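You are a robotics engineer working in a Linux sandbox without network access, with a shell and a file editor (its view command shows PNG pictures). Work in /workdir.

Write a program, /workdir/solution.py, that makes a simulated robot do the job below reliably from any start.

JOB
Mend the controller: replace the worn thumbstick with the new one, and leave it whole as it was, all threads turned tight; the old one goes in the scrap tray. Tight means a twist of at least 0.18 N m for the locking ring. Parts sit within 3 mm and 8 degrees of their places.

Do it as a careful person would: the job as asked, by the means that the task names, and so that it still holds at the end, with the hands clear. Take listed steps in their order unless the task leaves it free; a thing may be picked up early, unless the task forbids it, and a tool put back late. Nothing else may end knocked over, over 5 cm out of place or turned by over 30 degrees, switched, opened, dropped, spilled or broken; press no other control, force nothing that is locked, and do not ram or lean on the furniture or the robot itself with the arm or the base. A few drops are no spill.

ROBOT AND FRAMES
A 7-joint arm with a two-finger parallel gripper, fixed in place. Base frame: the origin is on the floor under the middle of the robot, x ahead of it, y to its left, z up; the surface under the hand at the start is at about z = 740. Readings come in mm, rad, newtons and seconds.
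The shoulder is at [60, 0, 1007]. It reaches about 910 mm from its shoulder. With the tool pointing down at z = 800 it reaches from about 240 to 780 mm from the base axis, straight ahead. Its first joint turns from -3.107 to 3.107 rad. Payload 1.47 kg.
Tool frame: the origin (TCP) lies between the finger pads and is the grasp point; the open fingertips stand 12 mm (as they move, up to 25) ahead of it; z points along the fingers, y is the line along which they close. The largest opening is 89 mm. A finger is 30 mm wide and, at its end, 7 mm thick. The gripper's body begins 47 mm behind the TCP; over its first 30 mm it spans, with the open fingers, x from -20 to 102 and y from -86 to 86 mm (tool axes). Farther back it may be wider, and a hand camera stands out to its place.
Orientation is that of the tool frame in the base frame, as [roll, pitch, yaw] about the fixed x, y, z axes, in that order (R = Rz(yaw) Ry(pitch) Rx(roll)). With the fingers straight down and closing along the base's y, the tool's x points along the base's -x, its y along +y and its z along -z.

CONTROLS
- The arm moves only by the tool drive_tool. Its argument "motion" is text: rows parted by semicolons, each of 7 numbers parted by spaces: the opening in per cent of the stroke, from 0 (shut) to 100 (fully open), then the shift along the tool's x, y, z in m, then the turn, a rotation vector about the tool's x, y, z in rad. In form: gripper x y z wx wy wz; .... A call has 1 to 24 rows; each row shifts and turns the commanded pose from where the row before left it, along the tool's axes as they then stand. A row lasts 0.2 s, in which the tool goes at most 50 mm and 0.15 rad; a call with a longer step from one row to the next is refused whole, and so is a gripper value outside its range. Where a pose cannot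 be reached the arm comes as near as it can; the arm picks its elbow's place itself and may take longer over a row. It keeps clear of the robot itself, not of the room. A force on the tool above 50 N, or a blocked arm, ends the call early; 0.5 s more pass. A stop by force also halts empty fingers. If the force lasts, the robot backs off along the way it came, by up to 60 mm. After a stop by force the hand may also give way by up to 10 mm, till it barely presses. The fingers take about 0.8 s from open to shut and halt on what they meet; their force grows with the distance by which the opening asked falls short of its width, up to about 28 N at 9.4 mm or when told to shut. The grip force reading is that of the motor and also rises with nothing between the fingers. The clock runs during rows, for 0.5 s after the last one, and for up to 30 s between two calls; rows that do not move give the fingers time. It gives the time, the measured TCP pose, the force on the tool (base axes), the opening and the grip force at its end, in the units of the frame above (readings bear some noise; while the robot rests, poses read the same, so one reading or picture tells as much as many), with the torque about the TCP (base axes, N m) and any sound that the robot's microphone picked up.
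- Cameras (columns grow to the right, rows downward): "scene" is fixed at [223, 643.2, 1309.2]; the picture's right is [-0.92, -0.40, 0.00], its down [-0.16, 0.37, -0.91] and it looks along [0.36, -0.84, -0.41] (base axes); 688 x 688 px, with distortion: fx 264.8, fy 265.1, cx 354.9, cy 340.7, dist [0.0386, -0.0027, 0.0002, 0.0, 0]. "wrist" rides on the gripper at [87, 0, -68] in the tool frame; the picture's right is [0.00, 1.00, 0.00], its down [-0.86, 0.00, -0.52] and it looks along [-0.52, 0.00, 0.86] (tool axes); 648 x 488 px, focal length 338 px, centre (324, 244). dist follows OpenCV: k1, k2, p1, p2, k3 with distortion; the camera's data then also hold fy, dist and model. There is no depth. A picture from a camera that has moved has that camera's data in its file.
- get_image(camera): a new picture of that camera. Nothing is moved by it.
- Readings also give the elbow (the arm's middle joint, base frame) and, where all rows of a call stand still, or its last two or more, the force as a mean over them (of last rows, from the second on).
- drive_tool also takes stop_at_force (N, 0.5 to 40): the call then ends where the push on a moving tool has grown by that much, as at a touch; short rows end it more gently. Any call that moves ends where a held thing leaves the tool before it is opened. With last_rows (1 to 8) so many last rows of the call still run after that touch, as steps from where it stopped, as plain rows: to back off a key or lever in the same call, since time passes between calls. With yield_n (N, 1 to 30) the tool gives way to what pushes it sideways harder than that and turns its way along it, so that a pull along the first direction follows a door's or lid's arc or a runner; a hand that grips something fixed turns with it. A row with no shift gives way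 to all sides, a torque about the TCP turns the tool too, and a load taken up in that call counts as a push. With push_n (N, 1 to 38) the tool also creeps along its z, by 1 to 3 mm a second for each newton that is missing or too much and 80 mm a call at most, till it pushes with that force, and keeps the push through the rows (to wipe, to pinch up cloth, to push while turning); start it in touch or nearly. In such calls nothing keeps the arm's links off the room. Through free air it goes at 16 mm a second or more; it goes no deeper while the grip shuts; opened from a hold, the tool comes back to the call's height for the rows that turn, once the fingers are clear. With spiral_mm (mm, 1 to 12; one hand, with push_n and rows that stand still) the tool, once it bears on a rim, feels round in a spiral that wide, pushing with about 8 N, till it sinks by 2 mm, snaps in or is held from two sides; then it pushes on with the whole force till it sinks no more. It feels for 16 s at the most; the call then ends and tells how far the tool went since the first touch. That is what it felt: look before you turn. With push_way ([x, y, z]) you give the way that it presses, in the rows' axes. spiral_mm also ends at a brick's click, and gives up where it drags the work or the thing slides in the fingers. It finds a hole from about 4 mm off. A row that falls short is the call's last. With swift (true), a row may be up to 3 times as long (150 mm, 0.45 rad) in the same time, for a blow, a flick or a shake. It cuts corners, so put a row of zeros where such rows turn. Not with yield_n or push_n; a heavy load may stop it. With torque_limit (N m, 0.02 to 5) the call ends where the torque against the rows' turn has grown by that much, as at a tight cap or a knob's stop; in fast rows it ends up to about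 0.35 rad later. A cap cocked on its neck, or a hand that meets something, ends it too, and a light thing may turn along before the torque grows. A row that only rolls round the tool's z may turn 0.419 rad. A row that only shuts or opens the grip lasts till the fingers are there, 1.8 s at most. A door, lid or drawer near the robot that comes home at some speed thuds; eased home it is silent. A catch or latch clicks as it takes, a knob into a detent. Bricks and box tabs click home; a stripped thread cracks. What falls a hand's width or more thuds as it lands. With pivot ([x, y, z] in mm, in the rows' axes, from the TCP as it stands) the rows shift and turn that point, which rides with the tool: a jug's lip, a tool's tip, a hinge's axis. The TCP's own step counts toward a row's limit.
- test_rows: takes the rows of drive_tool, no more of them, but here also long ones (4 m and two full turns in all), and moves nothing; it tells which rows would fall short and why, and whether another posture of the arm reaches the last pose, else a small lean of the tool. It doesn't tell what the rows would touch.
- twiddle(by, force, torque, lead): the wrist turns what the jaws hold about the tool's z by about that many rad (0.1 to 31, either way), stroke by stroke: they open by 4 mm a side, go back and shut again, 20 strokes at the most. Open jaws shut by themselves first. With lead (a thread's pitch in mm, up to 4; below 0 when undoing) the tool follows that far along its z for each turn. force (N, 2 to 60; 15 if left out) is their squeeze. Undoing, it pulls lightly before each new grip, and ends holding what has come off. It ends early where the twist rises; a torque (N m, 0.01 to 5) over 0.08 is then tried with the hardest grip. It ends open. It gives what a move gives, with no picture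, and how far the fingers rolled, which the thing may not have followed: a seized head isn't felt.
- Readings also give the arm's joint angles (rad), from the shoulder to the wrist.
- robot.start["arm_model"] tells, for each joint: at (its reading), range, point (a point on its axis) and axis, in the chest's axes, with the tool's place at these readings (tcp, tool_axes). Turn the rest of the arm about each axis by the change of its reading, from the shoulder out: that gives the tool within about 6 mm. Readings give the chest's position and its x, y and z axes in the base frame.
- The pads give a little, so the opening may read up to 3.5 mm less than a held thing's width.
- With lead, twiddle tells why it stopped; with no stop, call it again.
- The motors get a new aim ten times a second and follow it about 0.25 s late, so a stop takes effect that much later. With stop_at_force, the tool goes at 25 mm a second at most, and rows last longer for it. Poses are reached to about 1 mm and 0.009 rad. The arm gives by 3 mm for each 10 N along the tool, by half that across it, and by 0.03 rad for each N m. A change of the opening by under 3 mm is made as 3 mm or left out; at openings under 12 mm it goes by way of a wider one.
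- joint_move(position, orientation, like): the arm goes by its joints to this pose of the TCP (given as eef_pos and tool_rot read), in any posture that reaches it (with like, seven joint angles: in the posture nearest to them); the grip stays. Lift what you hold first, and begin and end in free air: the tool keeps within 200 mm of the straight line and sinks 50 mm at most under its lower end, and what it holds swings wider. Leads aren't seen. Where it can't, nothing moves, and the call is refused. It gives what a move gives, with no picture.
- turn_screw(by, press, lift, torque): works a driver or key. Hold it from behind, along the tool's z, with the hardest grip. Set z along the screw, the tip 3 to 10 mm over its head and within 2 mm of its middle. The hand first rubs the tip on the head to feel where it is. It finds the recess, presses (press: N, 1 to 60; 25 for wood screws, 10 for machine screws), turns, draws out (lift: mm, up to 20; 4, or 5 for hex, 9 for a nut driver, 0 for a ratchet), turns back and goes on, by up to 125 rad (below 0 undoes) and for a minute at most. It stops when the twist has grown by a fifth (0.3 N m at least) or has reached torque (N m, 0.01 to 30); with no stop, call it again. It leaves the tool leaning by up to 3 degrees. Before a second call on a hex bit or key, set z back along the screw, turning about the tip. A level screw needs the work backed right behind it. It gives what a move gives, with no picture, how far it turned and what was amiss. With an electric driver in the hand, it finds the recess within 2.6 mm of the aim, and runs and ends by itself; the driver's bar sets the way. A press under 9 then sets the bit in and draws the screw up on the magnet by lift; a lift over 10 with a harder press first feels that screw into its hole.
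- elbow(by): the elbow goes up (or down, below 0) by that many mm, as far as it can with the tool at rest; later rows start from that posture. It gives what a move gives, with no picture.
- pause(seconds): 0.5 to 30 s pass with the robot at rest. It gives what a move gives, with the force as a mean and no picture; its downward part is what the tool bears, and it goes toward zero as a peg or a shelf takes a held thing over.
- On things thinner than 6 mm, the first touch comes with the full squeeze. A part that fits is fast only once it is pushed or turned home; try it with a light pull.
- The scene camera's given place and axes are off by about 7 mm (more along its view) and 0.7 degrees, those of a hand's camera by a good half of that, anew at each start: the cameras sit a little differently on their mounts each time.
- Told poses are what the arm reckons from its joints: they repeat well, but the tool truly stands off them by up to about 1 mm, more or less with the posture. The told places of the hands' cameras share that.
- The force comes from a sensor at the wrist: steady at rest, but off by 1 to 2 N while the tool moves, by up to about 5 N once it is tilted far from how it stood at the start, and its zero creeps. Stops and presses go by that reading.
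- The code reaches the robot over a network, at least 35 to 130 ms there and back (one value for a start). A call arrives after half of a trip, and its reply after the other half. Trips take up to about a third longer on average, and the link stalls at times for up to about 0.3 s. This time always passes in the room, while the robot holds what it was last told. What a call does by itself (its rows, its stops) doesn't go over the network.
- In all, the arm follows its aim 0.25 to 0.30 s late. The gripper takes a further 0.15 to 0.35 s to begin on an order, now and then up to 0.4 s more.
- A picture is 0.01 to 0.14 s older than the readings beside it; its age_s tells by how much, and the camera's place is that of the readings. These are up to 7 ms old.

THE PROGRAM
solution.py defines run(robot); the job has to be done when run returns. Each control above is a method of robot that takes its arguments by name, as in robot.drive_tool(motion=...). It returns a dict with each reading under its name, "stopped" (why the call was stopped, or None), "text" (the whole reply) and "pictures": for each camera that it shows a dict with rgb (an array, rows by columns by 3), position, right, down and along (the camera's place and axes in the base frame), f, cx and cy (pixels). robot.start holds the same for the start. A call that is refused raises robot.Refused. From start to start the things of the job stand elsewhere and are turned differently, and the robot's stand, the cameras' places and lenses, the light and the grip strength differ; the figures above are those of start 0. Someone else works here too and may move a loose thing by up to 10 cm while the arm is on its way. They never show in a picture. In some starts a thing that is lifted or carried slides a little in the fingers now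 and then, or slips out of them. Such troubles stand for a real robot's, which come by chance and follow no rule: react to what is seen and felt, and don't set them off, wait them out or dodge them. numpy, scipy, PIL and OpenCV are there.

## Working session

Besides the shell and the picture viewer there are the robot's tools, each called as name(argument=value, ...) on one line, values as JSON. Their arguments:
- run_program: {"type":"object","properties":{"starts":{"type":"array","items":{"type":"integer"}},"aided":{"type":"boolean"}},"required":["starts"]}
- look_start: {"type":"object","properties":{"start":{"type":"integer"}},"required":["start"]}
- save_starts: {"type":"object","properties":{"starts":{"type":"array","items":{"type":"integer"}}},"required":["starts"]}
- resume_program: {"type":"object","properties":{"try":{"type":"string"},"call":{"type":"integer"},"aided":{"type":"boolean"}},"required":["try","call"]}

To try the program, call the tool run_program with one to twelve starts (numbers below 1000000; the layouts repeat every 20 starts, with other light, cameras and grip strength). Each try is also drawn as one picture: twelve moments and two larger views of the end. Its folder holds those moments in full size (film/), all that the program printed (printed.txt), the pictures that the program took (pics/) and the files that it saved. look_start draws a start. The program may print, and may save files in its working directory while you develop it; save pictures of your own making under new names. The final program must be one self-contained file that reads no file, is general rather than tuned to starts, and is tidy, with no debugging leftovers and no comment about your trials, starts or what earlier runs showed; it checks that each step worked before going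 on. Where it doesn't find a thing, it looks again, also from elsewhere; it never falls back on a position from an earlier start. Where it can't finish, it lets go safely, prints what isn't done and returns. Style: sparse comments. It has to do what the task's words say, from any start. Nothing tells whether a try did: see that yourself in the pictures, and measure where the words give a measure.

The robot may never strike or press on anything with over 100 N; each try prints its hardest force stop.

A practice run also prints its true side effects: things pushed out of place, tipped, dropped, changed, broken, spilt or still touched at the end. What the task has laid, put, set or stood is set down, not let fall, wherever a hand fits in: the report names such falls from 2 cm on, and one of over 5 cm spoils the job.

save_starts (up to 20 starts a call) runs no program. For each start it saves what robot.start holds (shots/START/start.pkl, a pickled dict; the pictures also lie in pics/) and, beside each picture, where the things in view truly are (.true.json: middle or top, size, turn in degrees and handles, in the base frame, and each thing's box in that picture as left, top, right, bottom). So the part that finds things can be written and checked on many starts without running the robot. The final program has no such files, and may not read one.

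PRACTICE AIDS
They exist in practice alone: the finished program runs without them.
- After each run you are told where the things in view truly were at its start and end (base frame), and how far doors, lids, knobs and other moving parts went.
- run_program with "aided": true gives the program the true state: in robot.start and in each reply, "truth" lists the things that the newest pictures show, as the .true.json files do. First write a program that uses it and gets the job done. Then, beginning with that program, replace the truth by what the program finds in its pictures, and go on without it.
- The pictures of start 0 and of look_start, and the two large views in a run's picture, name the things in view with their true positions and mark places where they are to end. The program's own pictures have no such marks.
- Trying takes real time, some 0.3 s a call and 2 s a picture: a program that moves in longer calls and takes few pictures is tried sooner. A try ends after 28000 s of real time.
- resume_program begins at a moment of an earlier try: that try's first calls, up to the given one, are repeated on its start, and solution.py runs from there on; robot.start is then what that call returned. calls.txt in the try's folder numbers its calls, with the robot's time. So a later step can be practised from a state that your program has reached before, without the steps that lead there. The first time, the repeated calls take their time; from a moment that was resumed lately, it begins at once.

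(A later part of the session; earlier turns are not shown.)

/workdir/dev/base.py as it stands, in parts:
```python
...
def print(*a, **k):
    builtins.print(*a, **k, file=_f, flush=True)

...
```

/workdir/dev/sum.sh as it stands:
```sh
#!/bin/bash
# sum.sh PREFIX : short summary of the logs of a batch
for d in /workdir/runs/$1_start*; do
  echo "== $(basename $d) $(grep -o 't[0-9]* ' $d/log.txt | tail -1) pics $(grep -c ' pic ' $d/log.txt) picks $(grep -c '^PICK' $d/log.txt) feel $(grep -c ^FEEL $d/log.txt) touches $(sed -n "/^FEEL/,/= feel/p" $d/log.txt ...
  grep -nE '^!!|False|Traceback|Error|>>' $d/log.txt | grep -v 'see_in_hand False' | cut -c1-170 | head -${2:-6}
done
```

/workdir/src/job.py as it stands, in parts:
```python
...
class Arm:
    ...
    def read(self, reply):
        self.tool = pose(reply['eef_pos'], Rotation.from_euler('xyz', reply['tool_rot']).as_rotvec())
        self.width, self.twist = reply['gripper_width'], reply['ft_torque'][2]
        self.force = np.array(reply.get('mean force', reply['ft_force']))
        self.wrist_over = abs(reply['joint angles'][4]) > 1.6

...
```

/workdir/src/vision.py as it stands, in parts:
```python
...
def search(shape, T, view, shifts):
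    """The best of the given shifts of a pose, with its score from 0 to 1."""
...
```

run_program(starts=[200,201,202,203,204,205,206,207,208,209,210,211], aided=true)

```text
start 200: the program ran to its end; ended at 402 s after 225 calls; force stops 0; side effects: none; picture: runs/041_start200/film.png
truly, at the start (base frame, mm): new thumbstick middle [528.0, 260.0, 759.0], turned -98.0 degrees; face plate middle [625.0, 150.0, 784.0], turned -90.0 degrees; locking ring middle [625.0, 150.0, 777.0], turned -90.0 degrees; worn thumbstick middle [630.0, 150.0, 785.0], turned -90.0 degrees; scrap tray top [625.0, -70.0, 744.0], turned -90.0 degrees; spares tray middle [528.0, 260.0, 746.0], turned -104.0 degrees; controller body middle [587.0, 150.0, 763.0], turned -90.0 degrees
truly, at the end (base frame, mm): new thumbstick middle [631.0, 150.0, 785.0], turned -92.0 degrees; face plate middle [625.0, 150.0, 784.0], turned -92.0 degrees; locking ring middle [625.0, 150.0, 777.0], turned -51.0 degrees; worn thumbstick middle [625.0, -70.0, 759.0], turned -89.0 degrees; scrap tray top [625.0, -70.0, 744.0], turned -90.0 degrees; scrap tray middle [625.0, -70.0, 752.0], turned -90.0 degrees; controller body middle [587.0, 151.0, 763.0], turned -92.0 degrees; leaflet middle [859.0, 93.0, 873.0], turned -96.0 degrees; spares tray middle [528.0, 260.0, 746.0], turned -104.0 degrees
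The controller is mended.

start 201: the program ran to its end; ended at 459 s after 262 calls; force stops 0; side effects: none; picture: runs/041_start201/film.png
truly, at the start (base frame, mm): new thumbstick middle [687.0, 368.0, 759.0], turned -49.0 degrees; face plate middle [675.0, 200.0, 784.0], turned -90.0 degrees; locking ring middle [675.0, 200.0, 777.0], turned -90.0 degrees; worn thumbstick middle [680.0, 200.0, 785.0], turned -90.0 degrees; scrap tray top [675.0, -20.0, 744.0], turned -90.0 degrees
truly, at the end (base frame, mm): new thumbstick middle [681.0, 199.0, 785.0], turned -92.0 degrees; face plate middle [676.0, 200.0, 784.0], turned -91.0 degrees; locking ring middle [675.0, 199.0, 777.0], turned -51.0 degrees; worn thumbstick middle [675.0, -22.0, 759.0], turned -88.0 degrees; scrap tray top [675.0, -20.0, 744.0], turned -90.0 degrees; scrap tray middle [675.0, -20.0, 752.0], turned -90.0 degrees; controller body middle [637.0, 201.0, 763.0], turned -92.0 degrees
The controller is mended.

start 202: the program ran to its end; ended at 505 s after 308 calls; force stops 0; side effects: none; picture: runs/041_start202/film.png
truly, at the start (base frame, mm): new thumbstick middle [614.0, 376.0, 759.0], turned -75.0 degrees; face plate middle [725.0, 200.0, 784.0], turned -90.0 degrees; locking ring middle [725.0, 200.0, 777.0], turned -90.0 degrees; worn thumbstick middle [730.0, 200.0, 785.0], turned -90.0 degrees; scrap tray top [725.0, -20.0, 744.0], turned -90.0 degrees; controller body middle [687.0, 200.0, 763.0], turned -90.0 degrees; scrap tray middle [725.0, -20.0, 752.0], turned -90.0 degrees; spares tray middle [614.0, 376.0, 746.0], turned -81.0 degrees
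truly, at the end (base frame, mm): new thumbstick middle [729.0, 199.0, 785.0], turned -92.0 degrees; face plate middle [724.0, 199.0, 784.0], turned -92.0 degrees; locking ring middle [724.0, 199.0, 777.0], turned -41.0 degrees; worn thumbstick middle [726.0, -23.0, 759.0], turned -89.0 degrees; scrap tray top [725.0, -20.0, 744.0], turned -90.0 degrees; scrap tray middle [725.0, -20.0, 752.0], turned -90.0 degrees; controller body middle [686.0, 201.0, 763.0], turned -92.0 degrees
The controller is mended.

start 203: the program ran to its end; ended at 398 s after 225 calls; force stops 0; side effects: none; picture: runs/041_start203/film.png
truly, at the start (base frame, mm): new thumbstick middle [562.0, 423.0, 759.0], turned -117.0 degrees; face plate middle [625.0, 200.0, 784.0], turned -90.0 degrees; locking ring middle [625.0, 200.0, 777.0], turned -90.0 degrees; worn thumbstick middle [630.0, 200.0, 785.0], turned -90.0 degrees; scrap tray top [625.0, -20.0, 744.0], turned -90.0 degrees; controller body middle [587.0, 200.0, 763.0], turned -90.0 degrees; spares tray middle [562.0, 423.0, 746.0], turned -123.0 degrees; scrap tray middle [625.0, -20.0, 752.0], turned -90.0 degrees
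truly, at the end (base frame, mm): new thumbstick middle [631.0, 199.0, 785.0], turned -90.0 degrees; face plate middle [626.0, 199.0, 784.0], turned -92.0 degrees; locking ring middle [625.0, 199.0, 777.0], turned -51.0 degrees; worn thumbstick middle [625.0, -22.0, 759.0], turned -98.0 degrees; scrap tray top [625.0, -20.0, 744.0], turned -90.0 degrees; scrap tray middle [625.0, -20.0, 752.0], turned -90.0 degrees; controller body middle [588.0, 200.0, 763.0], turned -92.0 degrees; leaflet middle [815.0, 169.0, 873.0], turned -93.0 degrees
The controller is mended.

start 204: the program ran to its end; ended at 518 s after 295 calls; force stops 0; side effects: none; picture: runs/041_start204/film.png
truly, at the start (base frame, mm): new thumbstick middle [715.0, 324.0, 759.0], turned -81.0 degrees; face plate middle [675.0, 150.0, 784.0], turned -90.0 degrees; locking ring middle [675.0, 150.0, 777.0], turned -90.0 degrees; worn thumbstick middle [680.0, 150.0, 785.0], turned -90.0 degrees; scrap tray top [675.0, -70.0, 744.0], turned -90.0 degrees; controller body middle [637.0, 150.0, 763.0], turned -90.0 degrees; scrap tray middle [675.0, -70.0, 752.0], turned -90.0 degrees
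truly, at the end (base frame, mm): new thumbstick middle [680.0, 149.0, 785.0], turned -93.0 degrees; face plate middle [675.0, 149.0, 784.0], turned -93.0 degrees; locking ring middle [675.0, 149.0, 777.0], turned -50.0 degrees; worn thumbstick middle [676.0, -71.0, 759.0], turned -89.0 degrees; scrap tray top [677.0, -70.0, 744.0], turned -90.0 degrees; scrap tray middle [677.0, -70.0, 752.0], turned -90.0 degrees; controller body middle [638.0, 151.0, 763.0], turned -92.0 degrees
The controller is mended.

start 205: the program ran to its end; ended at 398 s after 224 calls; force stops 0; side effects: none; picture: runs/041_start205/film.png
truly, at the start (base frame, mm): new thumbstick middle [601.0, 295.0, 759.0], turned -51.0 degrees; face plate middle [675.0, 150.0, 784.0], turned -90.0 degrees; locking ring middle [675.0, 150.0, 777.0], turned -90.0 degrees; worn thumbstick middle [680.0, 150.0, 785.0], turned -90.0 degrees; scrap tray top [675.0, -70.0, 744.0], turned -90.0 degrees; scrap tray middle [675.0, -70.0, 752.0], turned -90.0 degrees; controller body middle [637.0, 150.0, 763.0], turned -90.0 degrees; leaflet middle [864.0, 158.0, 873.0], turned -91.0 degrees
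truly, at the end (base frame, mm): new thumbstick middle [680.0, 150.0, 785.0], turned -92.0 degrees; face plate middle [675.0, 150.0, 784.0], turned -92.0 degrees; locking ring middle [675.0, 150.0, 777.0], turned -51.0 degrees; worn thumbstick middle [675.0, -72.0, 759.0], turned -88.0 degrees; scrap tray top [675.0, -70.0, 744.0], turned -90.0 degrees; scrap tray middle [675.0, -70.0, 752.0], turned -90.0 degrees; controller body middle [637.0, 151.0, 763.0], turned -92.0 degrees
The controller is mended.

start 206: the program ran to its end; ended at 391 s after 223 calls; force stops 0; side effects: none; picture: runs/041_start206/film.png
truly, at the start (base frame, mm): new thumbstick middle [606.0, 436.0, 759.0], turned -118.0 degrees; face plate middle [625.0, 200.0, 784.0], turned -90.0 degrees; locking ring middle [625.0, 200.0, 777.0], turned -90.0 degrees; worn thumbstick middle [630.0, 200.0, 785.0], turned -90.0 degrees; scrap tray top [625.0, -20.0, 744.0], turned -90.0 degrees; scrap tray middle [625.0, -20.0, 752.0], turned -90.0 degrees; controller body middle [587.0, 200.0, 763.0], turned -90.0 degrees
truly, at the end (base frame, mm): new thumbstick middle [629.0, 199.0, 785.0], turned -92.0 degrees; face plate middle [624.0, 199.0, 784.0], turned -92.0 degrees; locking ring middle [624.0, 199.0, 777.0], turned -44.0 degrees; worn thumbstick middle [624.0, -23.0, 759.0], turned -88.0 degrees; scrap tray top [625.0, -20.0, 744.0], turned -90.0 degrees; scrap tray middle [625.0, -20.0, 752.0], turned -90.0 degrees; controller body middle [586.0, 201.0, 763.0], turned -92.0 degrees
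The controller is mended.

start 207: the program ran to its end; ended at 435 s after 247 calls; force stops 0; side effects: none; picture: runs/041_start207/film.png
truly, at the start (base frame, mm): new thumbstick middle [652.0, 380.0, 759.0], turned -124.0 degrees; face plate middle [725.0, 150.0, 784.0], turned -90.0 degrees; locking ring middle [725.0, 150.0, 777.0], turned -90.0 degrees; worn thumbstick middle [730.0, 150.0, 785.0], turned -90.0 degrees; scrap tray top [725.0, -70.0, 744.0], turned -90.0 degrees; spares tray middle [652.0, 380.0, 746.0], turned -130.0 degrees
truly, at the end (base frame, mm): new thumbstick middle [730.0, 149.0, 785.0], turned -92.0 degrees; face plate middle [724.0, 150.0, 784.0], turned -93.0 degrees; locking ring middle [724.0, 149.0, 777.0], turned -51.0 degrees; worn thumbstick middle [724.0, -75.0, 759.0], turned -89.0 degrees; scrap tray top [725.0, -70.0, 744.0], turned -90.0 degrees; scrap tray middle [725.0, -70.0, 752.0], turned -90.0 degrees; controller body middle [686.0, 151.0, 763.0], turned -92.0 degrees
The controller is mended.

start 208: the program ran to its end; ended at 393 s after 222 calls; force stops 0; side effects: none; picture: runs/041_start208/film.png
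truly, at the start (base frame, mm): new thumbstick middle [606.0, 402.0, 759.0], turned -110.0 degrees; face plate middle [625.0, 200.0, 784.0], turned -90.0 degrees; locking ring middle [625.0, 200.0, 777.0], turned -90.0 degrees; worn thumbstick middle [630.0, 200.0, 785.0], turned -90.0 degrees; scrap tray top [625.0, -20.0, 744.0], turned -90.0 degrees; scrap tray middle [625.0, -20.0, 752.0], turned -90.0 degrees; controller body middle [587.0, 200.0, 763.0], turned -90.0 degrees
truly, at the end (base frame, mm): new thumbstick middle [629.0, 199.0, 785.0], turned -90.0 degrees; face plate middle [624.0, 199.0, 784.0], turned -90.0 degrees; locking ring middle [624.0, 199.0, 777.0], turned -49.0 degrees; worn thumbstick middle [626.0, -22.0, 759.0], turned -89.0 degrees; scrap tray top [625.0, -20.0, 744.0], turned -90.0 degrees; scrap tray middle [625.0, -20.0, 752.0], turned -90.0 degrees; controller body middle [586.0, 200.0, 763.0], turned -90.0 degrees
The controller is mended.

start 209: the program ran to its end; ended at 394 s after 222 calls; force stops 0; side effects: none; picture: runs/041_start209/film.png
truly, at the start (base frame, mm): new thumbstick middle [569.0, 348.0, 759.0], turned -57.0 degrees; face plate middle [625.0, 100.0, 784.0], turned -90.0 degrees; locking ring middle [625.0, 100.0, 777.0], turned -90.0 degrees; worn thumbstick middle [630.0, 100.0, 785.0], turned -90.0 degrees; scrap tray top [625.0, -120.0, 744.0], turned -90.0 degrees; scrap tray middle [625.0, -120.0, 752.0], turned -90.0 degrees
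truly, at the end (base frame, mm): new thumbstick middle [631.0, 99.0, 785.0], turned -92.0 degrees; face plate middle [626.0, 99.0, 784.0], turned -91.0 degrees; locking ring middle [626.0, 100.0, 777.0], turned -50.0 degrees; worn thumbstick middle [626.0, -121.0, 759.0], turned -90.0 degrees; scrap tray top [625.0, -120.0, 744.0], turned -90.0 degrees; scrap tray middle [625.0, -120.0, 752.0], turned -90.0 degrees; controller body middle [588.0, 101.0, 763.0], turned -92.0 degrees; leaflet middle [796.0, 78.0, 873.0], turned -93.0 degrees
The controller is mended.

start 210: the program ran to its end; ended at 390 s after 223 calls; force stops 0; side effects: none; picture: runs/041_start210/film.png
truly, at the start (base frame, mm): new thumbstick middle [617.0, 335.0, 759.0], turned -74.0 degrees; face plate middle [625.0, 100.0, 784.0], turned -90.0 degrees; locking ring middle [625.0, 100.0, 777.0], turned -90.0 degrees; worn thumbstick middle [630.0, 100.0, 785.0], turned -90.0 degrees; scrap tray top [625.0, -120.0, 744.0], turned -90.0 degrees; controller body middle [587.0, 100.0, 763.0], turned -90.0 degrees; spares tray middle [617.0, 335.0, 746.0], turned -80.0 degrees
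truly, at the end (base frame, mm): new thumbstick middle [629.0, 99.0, 785.0], turned -92.0 degrees; face plate middle [624.0, 99.0, 784.0], turned -92.0 degrees; locking ring middle [625.0, 99.0, 777.0], turned -48.0 degrees; worn thumbstick middle [625.0, -122.0, 759.0], turned -90.0 degrees; scrap tray top [625.0, -120.0, 744.0], turned -90.0 degrees; scrap tray middle [625.0, -120.0, 752.0], turned -90.0 degrees; controller body middle [587.0, 101.0, 763.0], turned -92.0 degrees
The controller is mended.

start 211: the program ran to its end; ended at 415 s after 232 calls; force stops 0; side effects: none; picture: runs/041_start211/film.png
truly, at the start (base frame, mm): new thumbstick middle [667.0, 364.0, 759.0], turned -121.0 degrees; face plate middle [725.0, 200.0, 784.0], turned -90.0 degrees; locking ring middle [725.0, 200.0, 777.0], turned -90.0 degrees; worn thumbstick middle [730.0, 200.0, 785.0], turned -90.0 degrees; scrap tray top [725.0, -20.0, 744.0], turned -90.0 degrees; controller body middle [687.0, 200.0, 763.0], turned -90.0 degrees; scrap tray middle [725.0, -20.0, 752.0], turned -90.0 degrees
truly, at the end (base frame, mm): new thumbstick middle [730.0, 199.0, 785.0], turned -92.0 degrees; face plate middle [725.0, 199.0, 784.0], turned -92.0 degrees; locking ring middle [725.0, 199.0, 777.0], turned -50.0 degrees; worn thumbstick middle [724.0, -22.0, 759.0], turned -90.0 degrees; scrap tray top [725.0, -20.0, 744.0], turned -90.0 degrees; scrap tray middle [725.0, -20.0, 752.0], turned -90.0 degrees; controller body middle [687.0, 201.0, 763.0], turned -92.0 degrees
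The controller is mended.
```

```bash
cd /workdir && dev/sum.sh 041 4; grep -h "comes_off" runs/041_*/log.txt; for d in runs/041_*; do grep -B2 '= tighten' $d/log.txt | head -2 | tail -1 | grep -o 'T \[[^]]*\]'; done | tr '\n' ' '
```

```text
== 041_start200 t402  pics 35 picks 6 feel 3 touches 3 hunts 0 | The controller is mended. 
== 041_start201 t460  pics 43 picks 8 feel 3 touches 3 hunts 1 | The controller is mended. 
160:!! park new thumbstick Dropped 
161:!! insert new thumbstick Dropped 
211: = insert False
== 041_start202 t505  pics 43 picks 7 feel 6 touches 20 hunts 0 | The controller is mended. 
247: = feel_in False
267: = feel_in False
287: = feel_in False
302: = insert False
== 041_start203 t398  pics 35 picks 6 feel 3 touches 3 hunts 0 | The controller is mended. 
== 041_start204 t518  pics 50 picks 8 feel 3 touches 3 hunts 1 | The controller is mended. 
169: = insert False
214:  see face plate False [0.0, 0.0] ('[553.2  26.7 740.8] y3.0 t0.7', 'ERR [-42.8  74.6   0.8] yaw -6.0 tilt 0.7/0')
219:  see face plate False [0.0, 0.0] ('[553.2  26.1 740.1] y3.0 t0.7', 'ERR [-42.8  74.    0.1] yaw -6.0 tilt 0.7/0')
281: = insert False
== 041_start205 t398  pics 35 picks 6 feel 3 touches 3 hunts 0 | The controller is mended. 
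== 041_start206 t392  pics 35 picks 6 feel 3 touches 3 hunts 0 | The controller is mended. 
== 041_start207 t435  pics 36 picks 6 feel 4 touches 10 hunts 0 | The controller is mended. 
250: = feel_in False
== 041_start208 t393  pics 35 picks 6 feel 3 touches 3 hunts 0 | The controller is mended. 
== 041_start209 t394  pics 35 picks 6 feel 3 touches 3 hunts 0 | The controller is mended. 
== 041_start210 t390  pics 35 picks 6 feel 3 touches 3 hunts 0 | The controller is mended. 
== 041_start211 t415  pics 35 picks 6 feel 3 touches 6 hunts 0 | The controller is mended. 
  comes_off True [] (np.float64(-0.38), np.float64(-0.19))
  comes_off True [] (np.float64(0.22), np.float64(0.18))
  comes_off True [] (np.float64(-0.09), np.float64(0.3))
  comes_off True [] (np.float64(-0.09), np.float64(0.04))
  comes_off True [] (np.float64(-0.44), np.float64(-0.07))
  comes_off True [] (np.float64(-0.21), np.float64(-0.03))
  comes_off True [] (np.float64(0.23), np.float64(0.46))
  comes_off True [] (np.float64(0.06), np.float64(0.17))
  comes_off True [] (np.float64(-0.35), np.float64(0.13))
  comes_off True [] (np.float64(0.06), np.float64(0.12))
  comes_off True [] (np.float64(-0.24), np.float64(0.17))
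  comes_off True [] (np.float64(0.48), np.float64(0.08))
T [-0.07, 0.0, 0.34] T [0.04, -0.06, 0.35] T [0.01, 0.0, 0.33] T [-0.03, -0.06, 0.42] T [-0.06, 0.01, 0.35] T [-0.05, 0.05, 0.34] T [-0.09, 0.03, 0.35] T [0.01, -0.1, 0.36] T [-0.09, 0.01, 0.39] T [-0.03, 0.0, 0.33] T [0.01, -0.07, 0.35] T [-0.19, -0.16, 0.35] 
```

View /workdir/runs/041_start202/film.png

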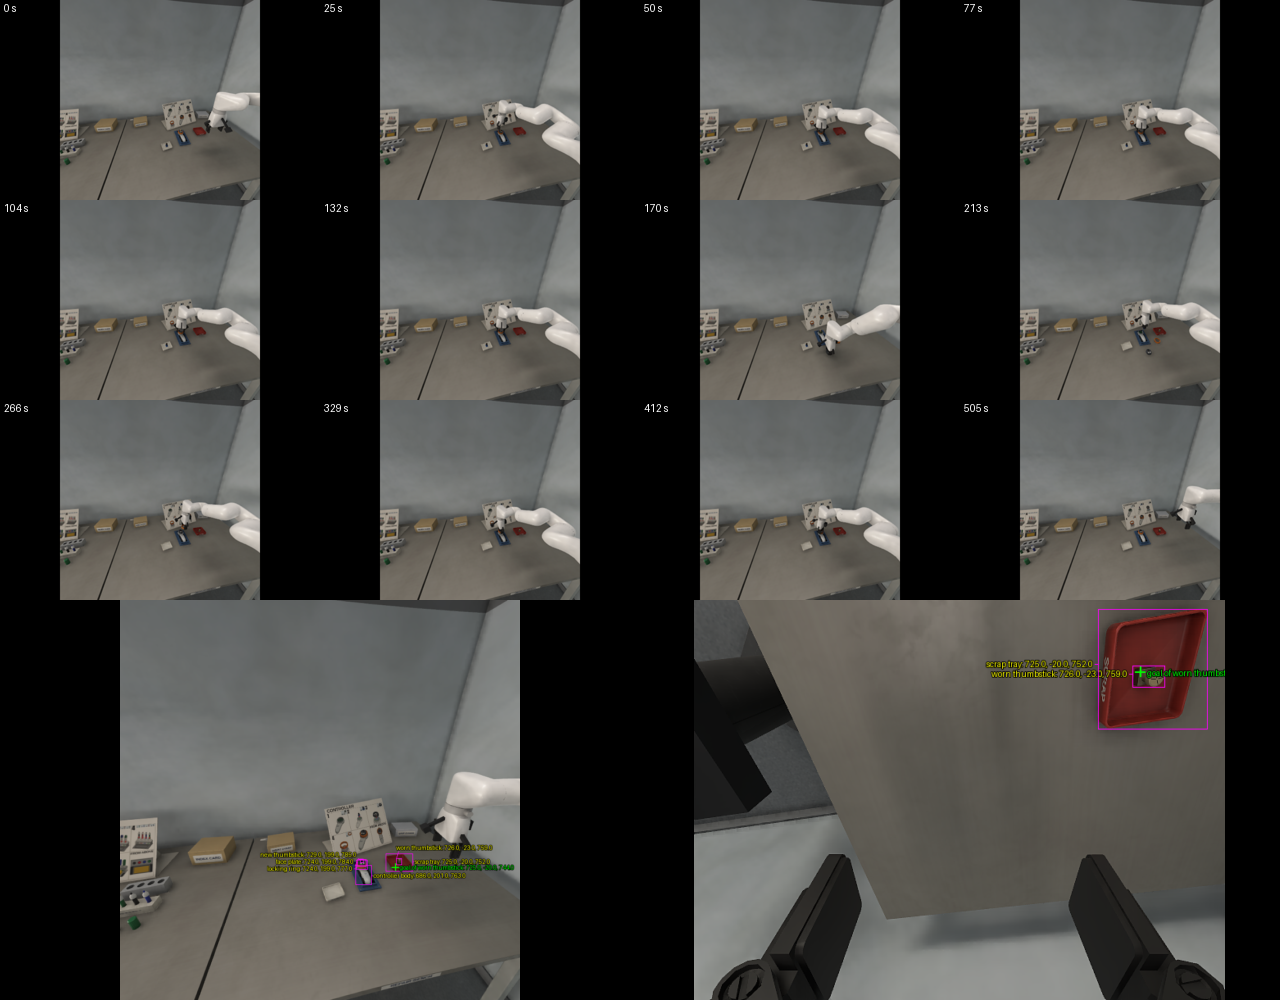

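```bash
cd /workdir && python3 - <<'E'
import re,glob,numpy as np
for d in sorted(glob.glob('runs/041_*')):
    L=open(d+'/log.txt').read().split('UNSCREW')[1].split('comes_off')[0].split('\n')
    a=[];b=[];c=[]
    for l in L:
        m=re.search(r'F \[([^\]]*)\].* w ([\d.]+) q \[([^\]]*)\]',l)
        if not m: continue
        F=[float(x) for x in m[1].split(',')]; w=float(m[2]); q7=float(m[3].split()[-1])
        if 'seconds' in l and w>60: a.append(F[2])
        elif 'seconds' in l: c.append(F[2])
        elif w>60 and q7<-1.8: b.append(F[2])
    print(d[-3:],'tare',a,'open at end %.2f'%np.mean(b[2:]),'lifted',c)
E
sed -n 222,305p runs/041_start202/log.txt | cut -c1-190
```

```text
200 tare [-0.06, -0.32, -0.23, -0.22, -0.14, -0.35, -0.38] open at end -0.16 lifted [-0.42, -0.19]
201 tare [0.3, -0.01, 0.14, 0.0, 0.0, 0.11, 0.22] open at end 0.42 lifted [-0.04, 0.04]
202 tare [-0.04, -0.12, -0.07, -0.26, -0.27, -0.22, -0.09] open at end -0.24 lifted [-0.34, -0.39]
203 tare [0.07, -0.05, 0.02, 0.19, 0.03, 0.03, -0.09] open at end 0.01 lifted [-0.13, -0.13]
204 tare [-0.1, -0.14, -0.15, -0.38, -0.25, -0.41, -0.44] open at end 0.02 lifted [-0.49, -0.37]
205 tare [0.19, -0.04, -0.08, -0.02, 0.01, 0.05, -0.21] open at end 0.08 lifted [-0.2, -0.18]
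206 tare [0.31, 0.21, 0.15, 0.26, 0.19, 0.19, 0.23] open at end 0.74 lifted [0.01, -0.23]
207 tare [0.01, -0.02, 0.01, -0.19, 0.0, -0.13, 0.06] open at end 0.00 lifted [-0.16, -0.11]
208 tare [-0.09, -0.2, -0.35, -0.39, -0.2, -0.34, -0.35] open at end 0.07 lifted [-0.45, -0.48]
209 tare [0.3, 0.18, 0.18, 0.2, 0.3, 0.25, 0.06] open at end 0.20 lifted [-0.01, -0.06]
210 tare [0.08, -0.1, -0.13, -0.02, -0.19, -0.23, -0.24] open at end 0.06 lifted [-0.42, -0.41]
211 tare [0.13, 0.02, 0.33, 0.02, 0.56, 0.13, 0.48] open at end 0.74 lifted [0.08, 0.4]
   #158 t264 [616.6, 67.9, 852.4] [3.141, 0.002, 1.569] e [0.1 0.6 0.9] F [0.0, -0.2, -0.5] T [0.02, -0.01, -0.01] w 56.0 q [ 0.2  0.4 -0.1  1.8  0.1  0.9 -1.5] 
   #159 t266 [724.2, 164.7, 854.0] [3.141, 0.002, 1.569] e [0.1 0.2 0.5] F [-0.2, 0.0, -0.6] T [-0.01, -0.04, -0.01] w 56.0 q [ 0.3  0.9 -0.1  1.   0.   1.2 -1.3] 
   #160 pic 30
  see_in_hand True [0.79] (array([ 1.4, -0.5, -1. ]), array([ 0.7, -0.2]), 'ERR [-1.3  1.1 -1.3] yaw 0.0 tilt 0.9/0')
  see_controller True [0.71] ('[724.8 198.9 769.5] y0.2 t0.0', [687.0, 199.0, 763.0], -89.0)
   #161 t267 [725.4, 198.1, 851.6] [-3.136, -0.012, 1.567] e [0.  0.8 0.1] F [-0.3, -0.2, -0.7] T [0.06, -0.05, 0.0] w 56.0 q [ 0.3  1.  -0.   0.9  0.1  1.2 -1.3] 
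   #162 t268 [726.0, 197.6, 819.4] [-3.138, -0.016, 1.568] e [0.6 0.4 0.4] F [-0.3, 0.1, -0.4] T [-0.02, -0.04, -0.01] w 56.0 q [ 0.3  1.  -0.   1.   0.1  1.2 -1.3] 
   #163 pic 31
  see_in_hand True [0.97] (array([ 1.4, -0.7, -0.9]), array([ 0.4, -0.3]), 'ERR [-1.8  1.3 -0.9] yaw 0.0 tilt 0.5/1')
FEEL_IN
   #164 t270 [725.5, 197.5, 812.5] [-3.136, -0.007, 1.567] e [-0.1  0.1 -0.5] F [-0.4, 0.1, -0.3] T [-0.02, -0.06, -0.01] w 56.0 q [ 0.3  1.  -0.   1.   0.   1.2 -1.3] stop_at_force=3.0 
   #165 t272 [725.6, 197.4, 807.4] [-3.136, -0.007, 1.567] e [0.  0.1 0.4] F [0.0, 0.2, -0.3] T [-0.04, 0.0, -0.01] w 56.0 q [ 0.3  1.  -0.   1.   0.   1.2 -1.3] stop_at_force=3.0 
   #166 t274 [725.6, 197.5, 803.9] [-3.136, -0.007, 1.567] e [0.1 0.1 8.9] F [-0.1, -0.1, 0.2] T [0.0, -0.01, -0.01] w 56.0 q [ 0.3  1.  -0.   1.   0.   1.2 -1.3] stop_at_force=3.0 STOP stop
   #167 t276 [725.6, 196.5, 807.6] [-3.136, -0.009, 1.567] e [-0.   0.1  0.2] F [0.1, 0.0, -0.2] T [-0.02, 0.01, -0.01] w 56.0 q [ 0.3  1.  -0.   1.   0.   1.2 -1.3] stop_at_force=3.0 
   #168 t277 [725.7, 195.2, 804.7] [-3.14, -0.002, 1.567] e [ 0.1 -1.1 -0.7] F [-0.3, 0.2, -0.4] T [-0.03, -0.04, -0.02] w 56.0 q [ 0.3  1.  -0.   1.   0.   1.1 -1.3] stop_at_force=3.0 
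   #169 t278 [725.5, 196.0, 803.9] [-3.14, -0.002, 1.567] e [-0.1 -0.3  8.9] F [-0.1, 0.1, 0.2] T [-0.02, 0.0, -0.01] w 56.0 q [ 0.3  1.  -0.   1.   0.   1.1 -1.3] stop_at_force=3.0 STOP sto
   #170 t280 [724.9, 197.5, 807.3] [-3.14, -0.002, 1.567] e [ 0.3 -0.4 -0.1] F [-0.1, -0.3, -0.3] T [0.02, -0.01, -0.01] w 56.0 q [ 0.3  1.  -0.   1.   0.   1.1 -1.3] stop_at_force=3.0 
   #171 t281 [724.5, 197.8, 805.2] [-3.133, -0.012, 1.567] e [-0.1 -0.  -0.2] F [-0.3, 0.1, -0.3] T [-0.02, -0.06, -0.01] w 56.0 q [ 0.3  1.  -0.   1.   0.   1.2 -1.3] stop_at_force=3.0 
   #172 t283 [725.1, 197.9, 802.1] [-3.133, -0.012, 1.567] e [0.6 0.  7.1] F [0.1, -0.1, 0.0] T [0.02, -0.03, -0.01] w 55.7 q [ 0.3  1.  -0.   1.   0.   1.2 -1.3] stop_at_force=3.0 STOP stop
   #173 t284 [726.3, 197.0, 805.6] [-3.14, -0.002, 1.567] e [-0.5 -0.4  0. ] F [-0.2, -0.4, -0.3] T [0.04, -0.03, -0.01] w 55.7 q [ 0.3  1.  -0.   1.   0.   1.2 -1.3] stop_at_force=3.0 
   #174 t286 [726.3, 197.6, 803.8] [-3.136, -0.01, 1.567] e [-0.5  0.3  0.2] F [-0.3, -0.2, -0.2] T [-0.01, -0.04, -0.01] w 55.7 q [ 0.3  1.  -0.   1.   0.   1.2 -1.3] stop_at_force=3.0 
   #175 t287 [726.7, 197.9, 803.8] [-3.136, -0.009, 1.567] e [-0.2  0.5  8.8] F [-0.3, -0.2, 0.4] T [0.0, 0.0, -0.01] w 55.7 q [ 0.3  1.  -0.   1.   0.   1.2 -1.3] stop_at_force=3.0 STOP sto
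   #176 t288 [724.6, 197.0, 807.8] [-3.136, -0.009, 1.567] e [0.3 0.1 0.5] F [0.0, 0.0, -0.3] T [0.0, -0.01, -0.01] w 55.7 q [ 0.3  1.  -0.   1.   0.   1.2 -1.3] stop_at_force=3.0 
   #177 t290 [724.2, 196.6, 804.9] [-3.136, -0.009, 1.567] e [-0.1 -0.2 -0.4] F [0.1, 0.0, -0.1] T [-0.01, 0.0, -0.01] w 55.7 q [ 0.3  1.  -0.   1.   0.   1.1 -1.3] stop_at_force=3.0 
   #178 t291 [724.4, 197.0, 803.2] [-3.138, -0.004, 1.567] e [0.  0.1 8.2] F [0.4, -0.3, 0.1] T [0.04, 0.0, -0.01] w 55.7 q [ 0.3  1.  -0.   1.   0.   1.1 -1.3] stop_at_force=3.0 STOP stoppe
 = feel_in False
   #179 t292 [725.0, 196.5, 819.0] [-3.138, -0.004, 1.567] e [-0.6 -0.8  0. ] F [-0.3, -0.1, -0.4] T [0.0, -0.04, -0.01] w 55.7 q [ 0.3  1.  -0.   1.   0.   1.2 -1.3] 
   #180 pic 32
  see_in_hand True [0.57, 0.98] (array([ 1.5, -0.7, -0.8]), array([-5.7,  0.6]), 'ERR [-1.7  1.1 -1.4] yaw 0.0 tilt 6.0/7')
FEEL_IN
   #181 t294 [725.5, 199.2, 813.0] [3.135, 0.096, 1.565] e [ 0.2  0.  -0.2] F [-0.2, 0.2, -0.2] T [-0.04, -0.04, 0.0] w 55.7 q [ 0.4  1.  -0.1  0.9 -0.   1.2 -1.2] stop_at_force=3.0 
   #182 t296 [725.7, 199.4, 807.0] [3.128, 0.105, 1.566] e [ 0.5  0.3 -0.2] F [0.1, -0.2, -0.1] T [0.02, 0.01, -0.02] w 55.7 q [ 0.4  1.  -0.1  0.9 -0.   1.2 -1.2] stop_at_force=3.0 
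   #183 t298 [725.1, 199.2, 804.3] [3.128, 0.105, 1.566] e [-0.1  0.1  9.1] F [0.0, -0.2, 0.1] T [0.01, 0.02, -0.01] w 55.7 q [ 0.4  1.  -0.1  0.9 -0.   1.2 -1.2] stop_at_force=3.0 STOP stop
   #184 t300 [726.6, 198.4, 807.6] [3.135, 0.096, 1.566] e [ 0.  -0.4 -0.2] F [0.1, 0.0, -0.3] T [-0.02, 0.01, -0.01] w 55.7 q [ 0.4  1.  -0.1  0.9 -0.   1.2 -1.2] stop_at_force=3.0 
   #185 t300 [726.2, 199.1, 805.2] [3.136, 0.096, 1.566] e [-0.3  0.2 -0.6] F [0.0, 0.1, 0.0] T [-0.02, -0.01, -0.01] w 55.7 q [ 0.4  1.  -0.1  0.9 -0.   1.2 -1.2] stop_at_force=3.0 
   #186 t302 [726.4, 199.0, 804.5] [3.127, 0.098, 1.566] e [-0.2  0.1  9.3] F [-0.3, 0.0, 0.2] T [-0.03, -0.01, -0.01] w 55.7 q [ 0.4  1.  -0.1  0.9 -0.   1.2 -1.2] stop_at_force=3.0 STOP st
   #187 t304 [724.6, 198.2, 807.3] [3.136, 0.105, 1.566] e [ 0.   0.4 -0.7] F [-0.3, -0.1, -0.4] T [0.01, -0.04, -0.01] w 55.7 q [ 0.4  1.  -0.1  0.9 -0.   1.2 -1.2] stop_at_force=3.0 
   #188 t305 [724.4, 198.3, 806.3] [3.126, 0.098, 1.566] e [-0.1  0.4  0.3] F [-0.1, 0.0, -0.1] T [-0.01, -0.02, -0.01] w 55.7 q [ 0.4  1.  -0.1  1.  -0.   1.2 -1.2] stop_at_force=3.0 
   #189 t306 [724.4, 198.2, 804.2] [3.128, 0.098, 1.566] e [-0.1  0.3  9. ] F [0.0, 0.3, 0.4] T [-0.06, 0.01, -0.01] w 55.7 q [ 0.4  1.  -0.1  1.  -0.   1.2 -1.2] stop_at_force=3.0 STOP stop
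   #190 t308 [724.9, 199.9, 807.9] [3.135, 0.096, 1.566] e [-0.2 -0.8  0.2] F [-0.1, 0.0, -0.1] T [0.0, -0.03, -0.01] w 55.7 q [ 0.4  1.  -0.1  0.9 -0.   1.2 -1.2] stop_at_force=3.0 
   #191 t309 [725.1, 201.1, 805.5] [3.136, 0.105, 1.576] e [ 0.1  0.4 -0.2] F [-0.1, -0.1, -0.3] T [0.01, -0.02, -0.01] w 55.7 q [ 0.4  1.  -0.1  0.9 -0.   1.2 -1.2] stop_at_force=3.0 
   #192 t311 [724.9, 200.7, 804.2] [3.129, 0.106, 1.566] e [-0.1  0.1  9. ] F [-0.4, -0.2, 0.5] T [0.01, -0.01, 0.0] w 55.7 q [ 0.4  1.  -0.1  0.9 -0.   1.2 -1.2] stop_at_force=3.0 STOP stop
   #193 t312 [726.4, 197.8, 807.8] [3.136, 0.096, 1.567] e [0.7 0.4 0.1] F [-0.1, -0.2, -0.2] T [0.03, -0.01, -0.02] w 55.7 q [ 0.4  1.  -0.1  0.9 -0.   1.2 -1.2] stop_at_force=3.0 
   #194 t314 [725.4, 197.0, 805.8] [3.127, 0.098, 1.566] e [-0.4 -0.4  0.1] F [0.1, 0.1, -0.2] T [-0.02, 0.01, -0.01] w 55.7 q [ 0.4  1.  -0.1  1.  -0.   1.2 -1.2] stop_at_force=3.0 
   #195 t315 [725.4, 197.4, 804.2] [3.129, 0.098, 1.566] e [-0.3  0.   9. ] F [-0.3, 0.0, 0.2] T [-0.02, -0.02, 0.0] w 55.7 q [ 0.4  1.  -0.1  1.  -0.   1.2 -1.2] stop_at_force=3.0 STOP stop
 = feel_in False
   #196 t316 [725.1, 199.4, 818.1] [3.129, 0.098, 1.566] e [-0.1  0.2 -1.1] F [-0.5, -0.3, -0.9] T [0.03, -0.08, -0.01] w 55.7 q [ 0.4  1.  -0.1  0.9 -0.   1.2 -1.2] 
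   #197 pic 33
  see_in_hand True [0.98] (array([ 1.3, -0.7, -1.1]), array([-5.7,  0.6]), 'ERR [-1.4  1.  -1.1] yaw 0.0 tilt 0.1/1')
FEEL_IN
   #198 t318 [725.4, 199.2, 814.2] [3.14, 0.105, 1.568] e [ 0.  -0.2  1.3] F [0.0, 0.0, -0.4] T [-0.01, 0.0, -0.01] w 55.7 q [ 0.4  1.  -0.1  0.9 -0.   1.2 -1.2] stop_at_force=3.0 
   #199 t320 [726.2, 199.3, 806.7] [3.13, 0.098, 1.566] e [ 0.9 -0.1 -0.2] F [0.1, 0.0, -0.3] T [0.0, 0.0, -0.01] w 55.7 q [ 0.4  1.  -0.1  0.9 -0.   1.2 -1.2] stop_at_force=3.0 
   #200 t322 [725.8, 199.5, 804.2] [3.13, 0.098, 1.566] e [0.5 0.2 9.3] F [-0.2, -0.2, 0.3] T [0.0, -0.02, -0.01] w 55.7 q [ 0.4  1.  -0.1  0.9 -0.   1.2 -1.2] stop_at_force=3.0 STOP stopped
   #201 t324 [724.3, 198.5, 807.5] [3.13, 0.098, 1.566] e [ 0.2 -0.7 -0.2] F [-0.3, -0.1, -0.4] T [0.01, -0.04, -0.01] w 55.7 q [ 0.4  1.  -0.1  1.  -0.   1.2 -1.2] stop_at_force=3.0 
   #202 t324 [723.7, 199.4, 806.3] [3.128, 0.097, 1.566] e [-0.4  0.3  0.6] F [-0.1, 0.0, -0.2] T [0.01, -0.02, -0.01] w 55.7 q [ 0.4  1.  -0.1  1.  -0.   1.2 -1.2] stop_at_force=3.0 
   #203 t326 [724.0, 199.7, 804.0] [3.13, 0.098, 1.566] e [-0.   0.6  9.1] F [-0.3, -0.2, 0.1] T [0.01, -0.02, -0.01] w 55.7 q [ 0.4  1.  -0.1  1.  -0.   1.2 -1.2] stop_at_force=3.0 STOP sto
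   #204 t328 [724.5, 197.5, 807.7] [3.129, 0.106, 1.566] e [-0.6 -0.3  0.2] F [0.0, -0.1, -0.3] T [0.0, 0.0, -0.02] w 55.7 q [ 0.4  1.  -0.1  1.  -0.   1.2 -1.2] stop_at_force=3.0 
   #205 t329 [725.5, 197.8, 804.9] [3.13, 0.098, 1.567] e [ 0.5 -0.1 -0.6] F [0.0, -0.1, -0.5] T [0.0, -0.01, -0.01] w 55.7 q [ 0.4  1.  -0.1  0.9 -0.   1.2 -1.2] stop_at_force=3.0 
   #206 t330 [725.1, 197.7, 804.2] [3.131, 0.098, 1.567] e [-0.  -0.2  9.3] F [0.0, -0.3, 0.2] T [0.02, -0.02, -0.01] w 55.7 q [ 0.4  1.  -0.1  1.  -0.   1.2 -1.2] stop_at_force=3.0 STOP sto
   #207 t332 [725.6, 201.5, 807.8] [3.13, 0.098, 1.566] e [0.  0.3 0.1] F [-0.3, 0.0, -0.3] T [-0.01, -0.04, -0.01] w 55.7 q [ 0.4  1.  -0.1  0.9 -0.   1.2 -1.2] stop_at_force=3.0 
   #208 t333 [725.7, 201.4, 805.7] [3.13, 0.098, 1.566] e [ 0.1  0.3 -0. ] F [-0.1, 0.0, -0.2] T [-0.01, -0.02, -0.01] w 55.7 q [ 0.4  1.  -0.1  0.9 -0.   1.2 -1.2] stop_at_force=3.0 
   #209 t335 [725.6, 200.5, 804.3] [3.131, 0.1, 1.566] e [-0.  -0.6  9.4] F [-0.2, 0.2, 0.2] T [-0.05, 0.0, -0.01] w 55.7 q [ 0.4  1.  -0.1  0.9 -0.   1.2 -1.2] stop_at_force=3.0 STOP stoppe
   #210 t336 [727.2, 198.4, 808.4] [3.129, 0.098, 1.566] e [0.1 0.1 0.6] F [-0.2, 0.0, -0.4] T [-0.02, -0.03, -0.01] w 55.7 q [ 0.4  1.  -0.1  0.9 -0.   1.2 -1.2] stop_at_force=3.0 
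   #211 t338 [727.4, 198.4, 805.6] [3.131, 0.106, 1.566] e [ 0.4  0.1 -0.2] F [-0.1, -0.2, 0.0] T [0.02, -0.03, -0.01] w 55.7 q [ 0.4  1.  -0.1  0.9 -0.   1.2 -1.2] stop_at_force=3.0 
   #212 t339 [727.4, 198.5, 804.2] [3.133, 0.106, 1.568] e [0.3 0.1 9.3] F [-0.2, 0.1, 0.4] T [-0.03, -0.02, -0.01] w 55.7 q [ 0.4  1.  -0.1  0.9 -0.   1.2 -1.2] stop_at_force=3.0 STOP stopp
 = feel_in False
   #213 t340 [725.0, 199.0, 819.2] [3.131, 0.098, 1.567] e [-0.4 -0.3  0.3] F [0.0, 0.3, -0.4] T [-0.05, 0.0, -0.01] w 55.7 q [ 0.4  1.  -0.1  0.9 -0.   1.2 -1.2] 
PARK locking ring
   #214 t341 [725.0, 199.2, 851.7] [3.131, 0.098, 1.565] e [-0.4 -0.2  0.2] F [0.1, 0.0, -0.4] T [0.0, 0.0, -0.02] w 55.7 q [ 0.4  1.  -0.1  0.9 -0.   1.3 -1.2] 
   #215 t343 [615.5, 69.3, 850.9] [-3.142, 0.096, 1.562] e [-1.1  0.5 -0.6] F [0.2, 0.0, 0.0] T [-0.01, 0.01, -0.02] w 55.7 q [ 0.2  0.4 -0.1  1.8 -0.1  0.9 -1.4] 
   #216 t344 [616.0, 69.9, 798.0] [3.14, 0.094, 1.56] e [-0.6  1.1 -0.2] F [0.1, 0.1, -0.3] T [-0.02, 0.01, -0.02] w 55.7 q [ 0.2  0.5 -0.1  1.8 -0.1  0.8 -1.4] 
   #217 pic 34
  see_in_hand True [1.0] (array([-0.6, -1. , -3. ]), array([-3.7, -0.2]), 'ERR [-1.  -1.1 -3.1] yaw 0.0 tilt 1.8/1')
   #218 t345 [616.4, 70.6, 781.8] [-3.141, 0.061, 1.562] e [-0.5  0.7 -1.1] F [0.0, 0.0, -0.1] T [-0.01, 0.0, -0.01] w 55.7 q [ 0.2  0.6 -0.1  1.8 -0.   0.8 -1.4] 
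   #219 t349 [616.2, 70.2, 762.4] [-3.141, 0.061, 1.562] e [-0.7  0.3 14.4] F [0.1, 0.1, 0.2] T [-0.01, 0.0, -0.01] w 55.7 q [ 0.2  0.6 -0.1  1.8 -0.   0.7 -1.4] stop_at_force=3.0 STOP stopp
   #220 t350 [616.1, 70.2, 762.3] [-3.141, 0.061, 1.562] e [-0.1  0.  -0.1] F [0.01, 0.02, -0.05] T [0.0, 0.01, -0.01] w 70.1 q [ 0.2  0.6 -0.1  1.8 -0.   0.7 -1.4] 
   #221 t352 [616.7, 73.8, 812.1] [3.138, 0.061, 1.567] e [ 0.4  0.6 -0.2] F [-0.1, 0.1, -0.5] T [-0.02, -0.02, -0.01] w 70.1 q [ 0.2  0.5 -0.1  1.8 -0.1  0.8 -1.4] 
   #222 pic 35
  see locking ring True [0.95] ('[616.   70.2 739.2] y-77.5 t0.6', 'ERR [-1.   0.3 -0.6] yaw 0.0 tilt 0.6/0')
 = park True
 = insert False
PICK locking ring
   #223 pic 36
  see locking ring True [0.94] ('[616.   69.7 738.9] y-77.9 t0.7', 'ERR [-1.1 -0.2 -0.9] yaw 0.0 tilt 0.7/0')
```

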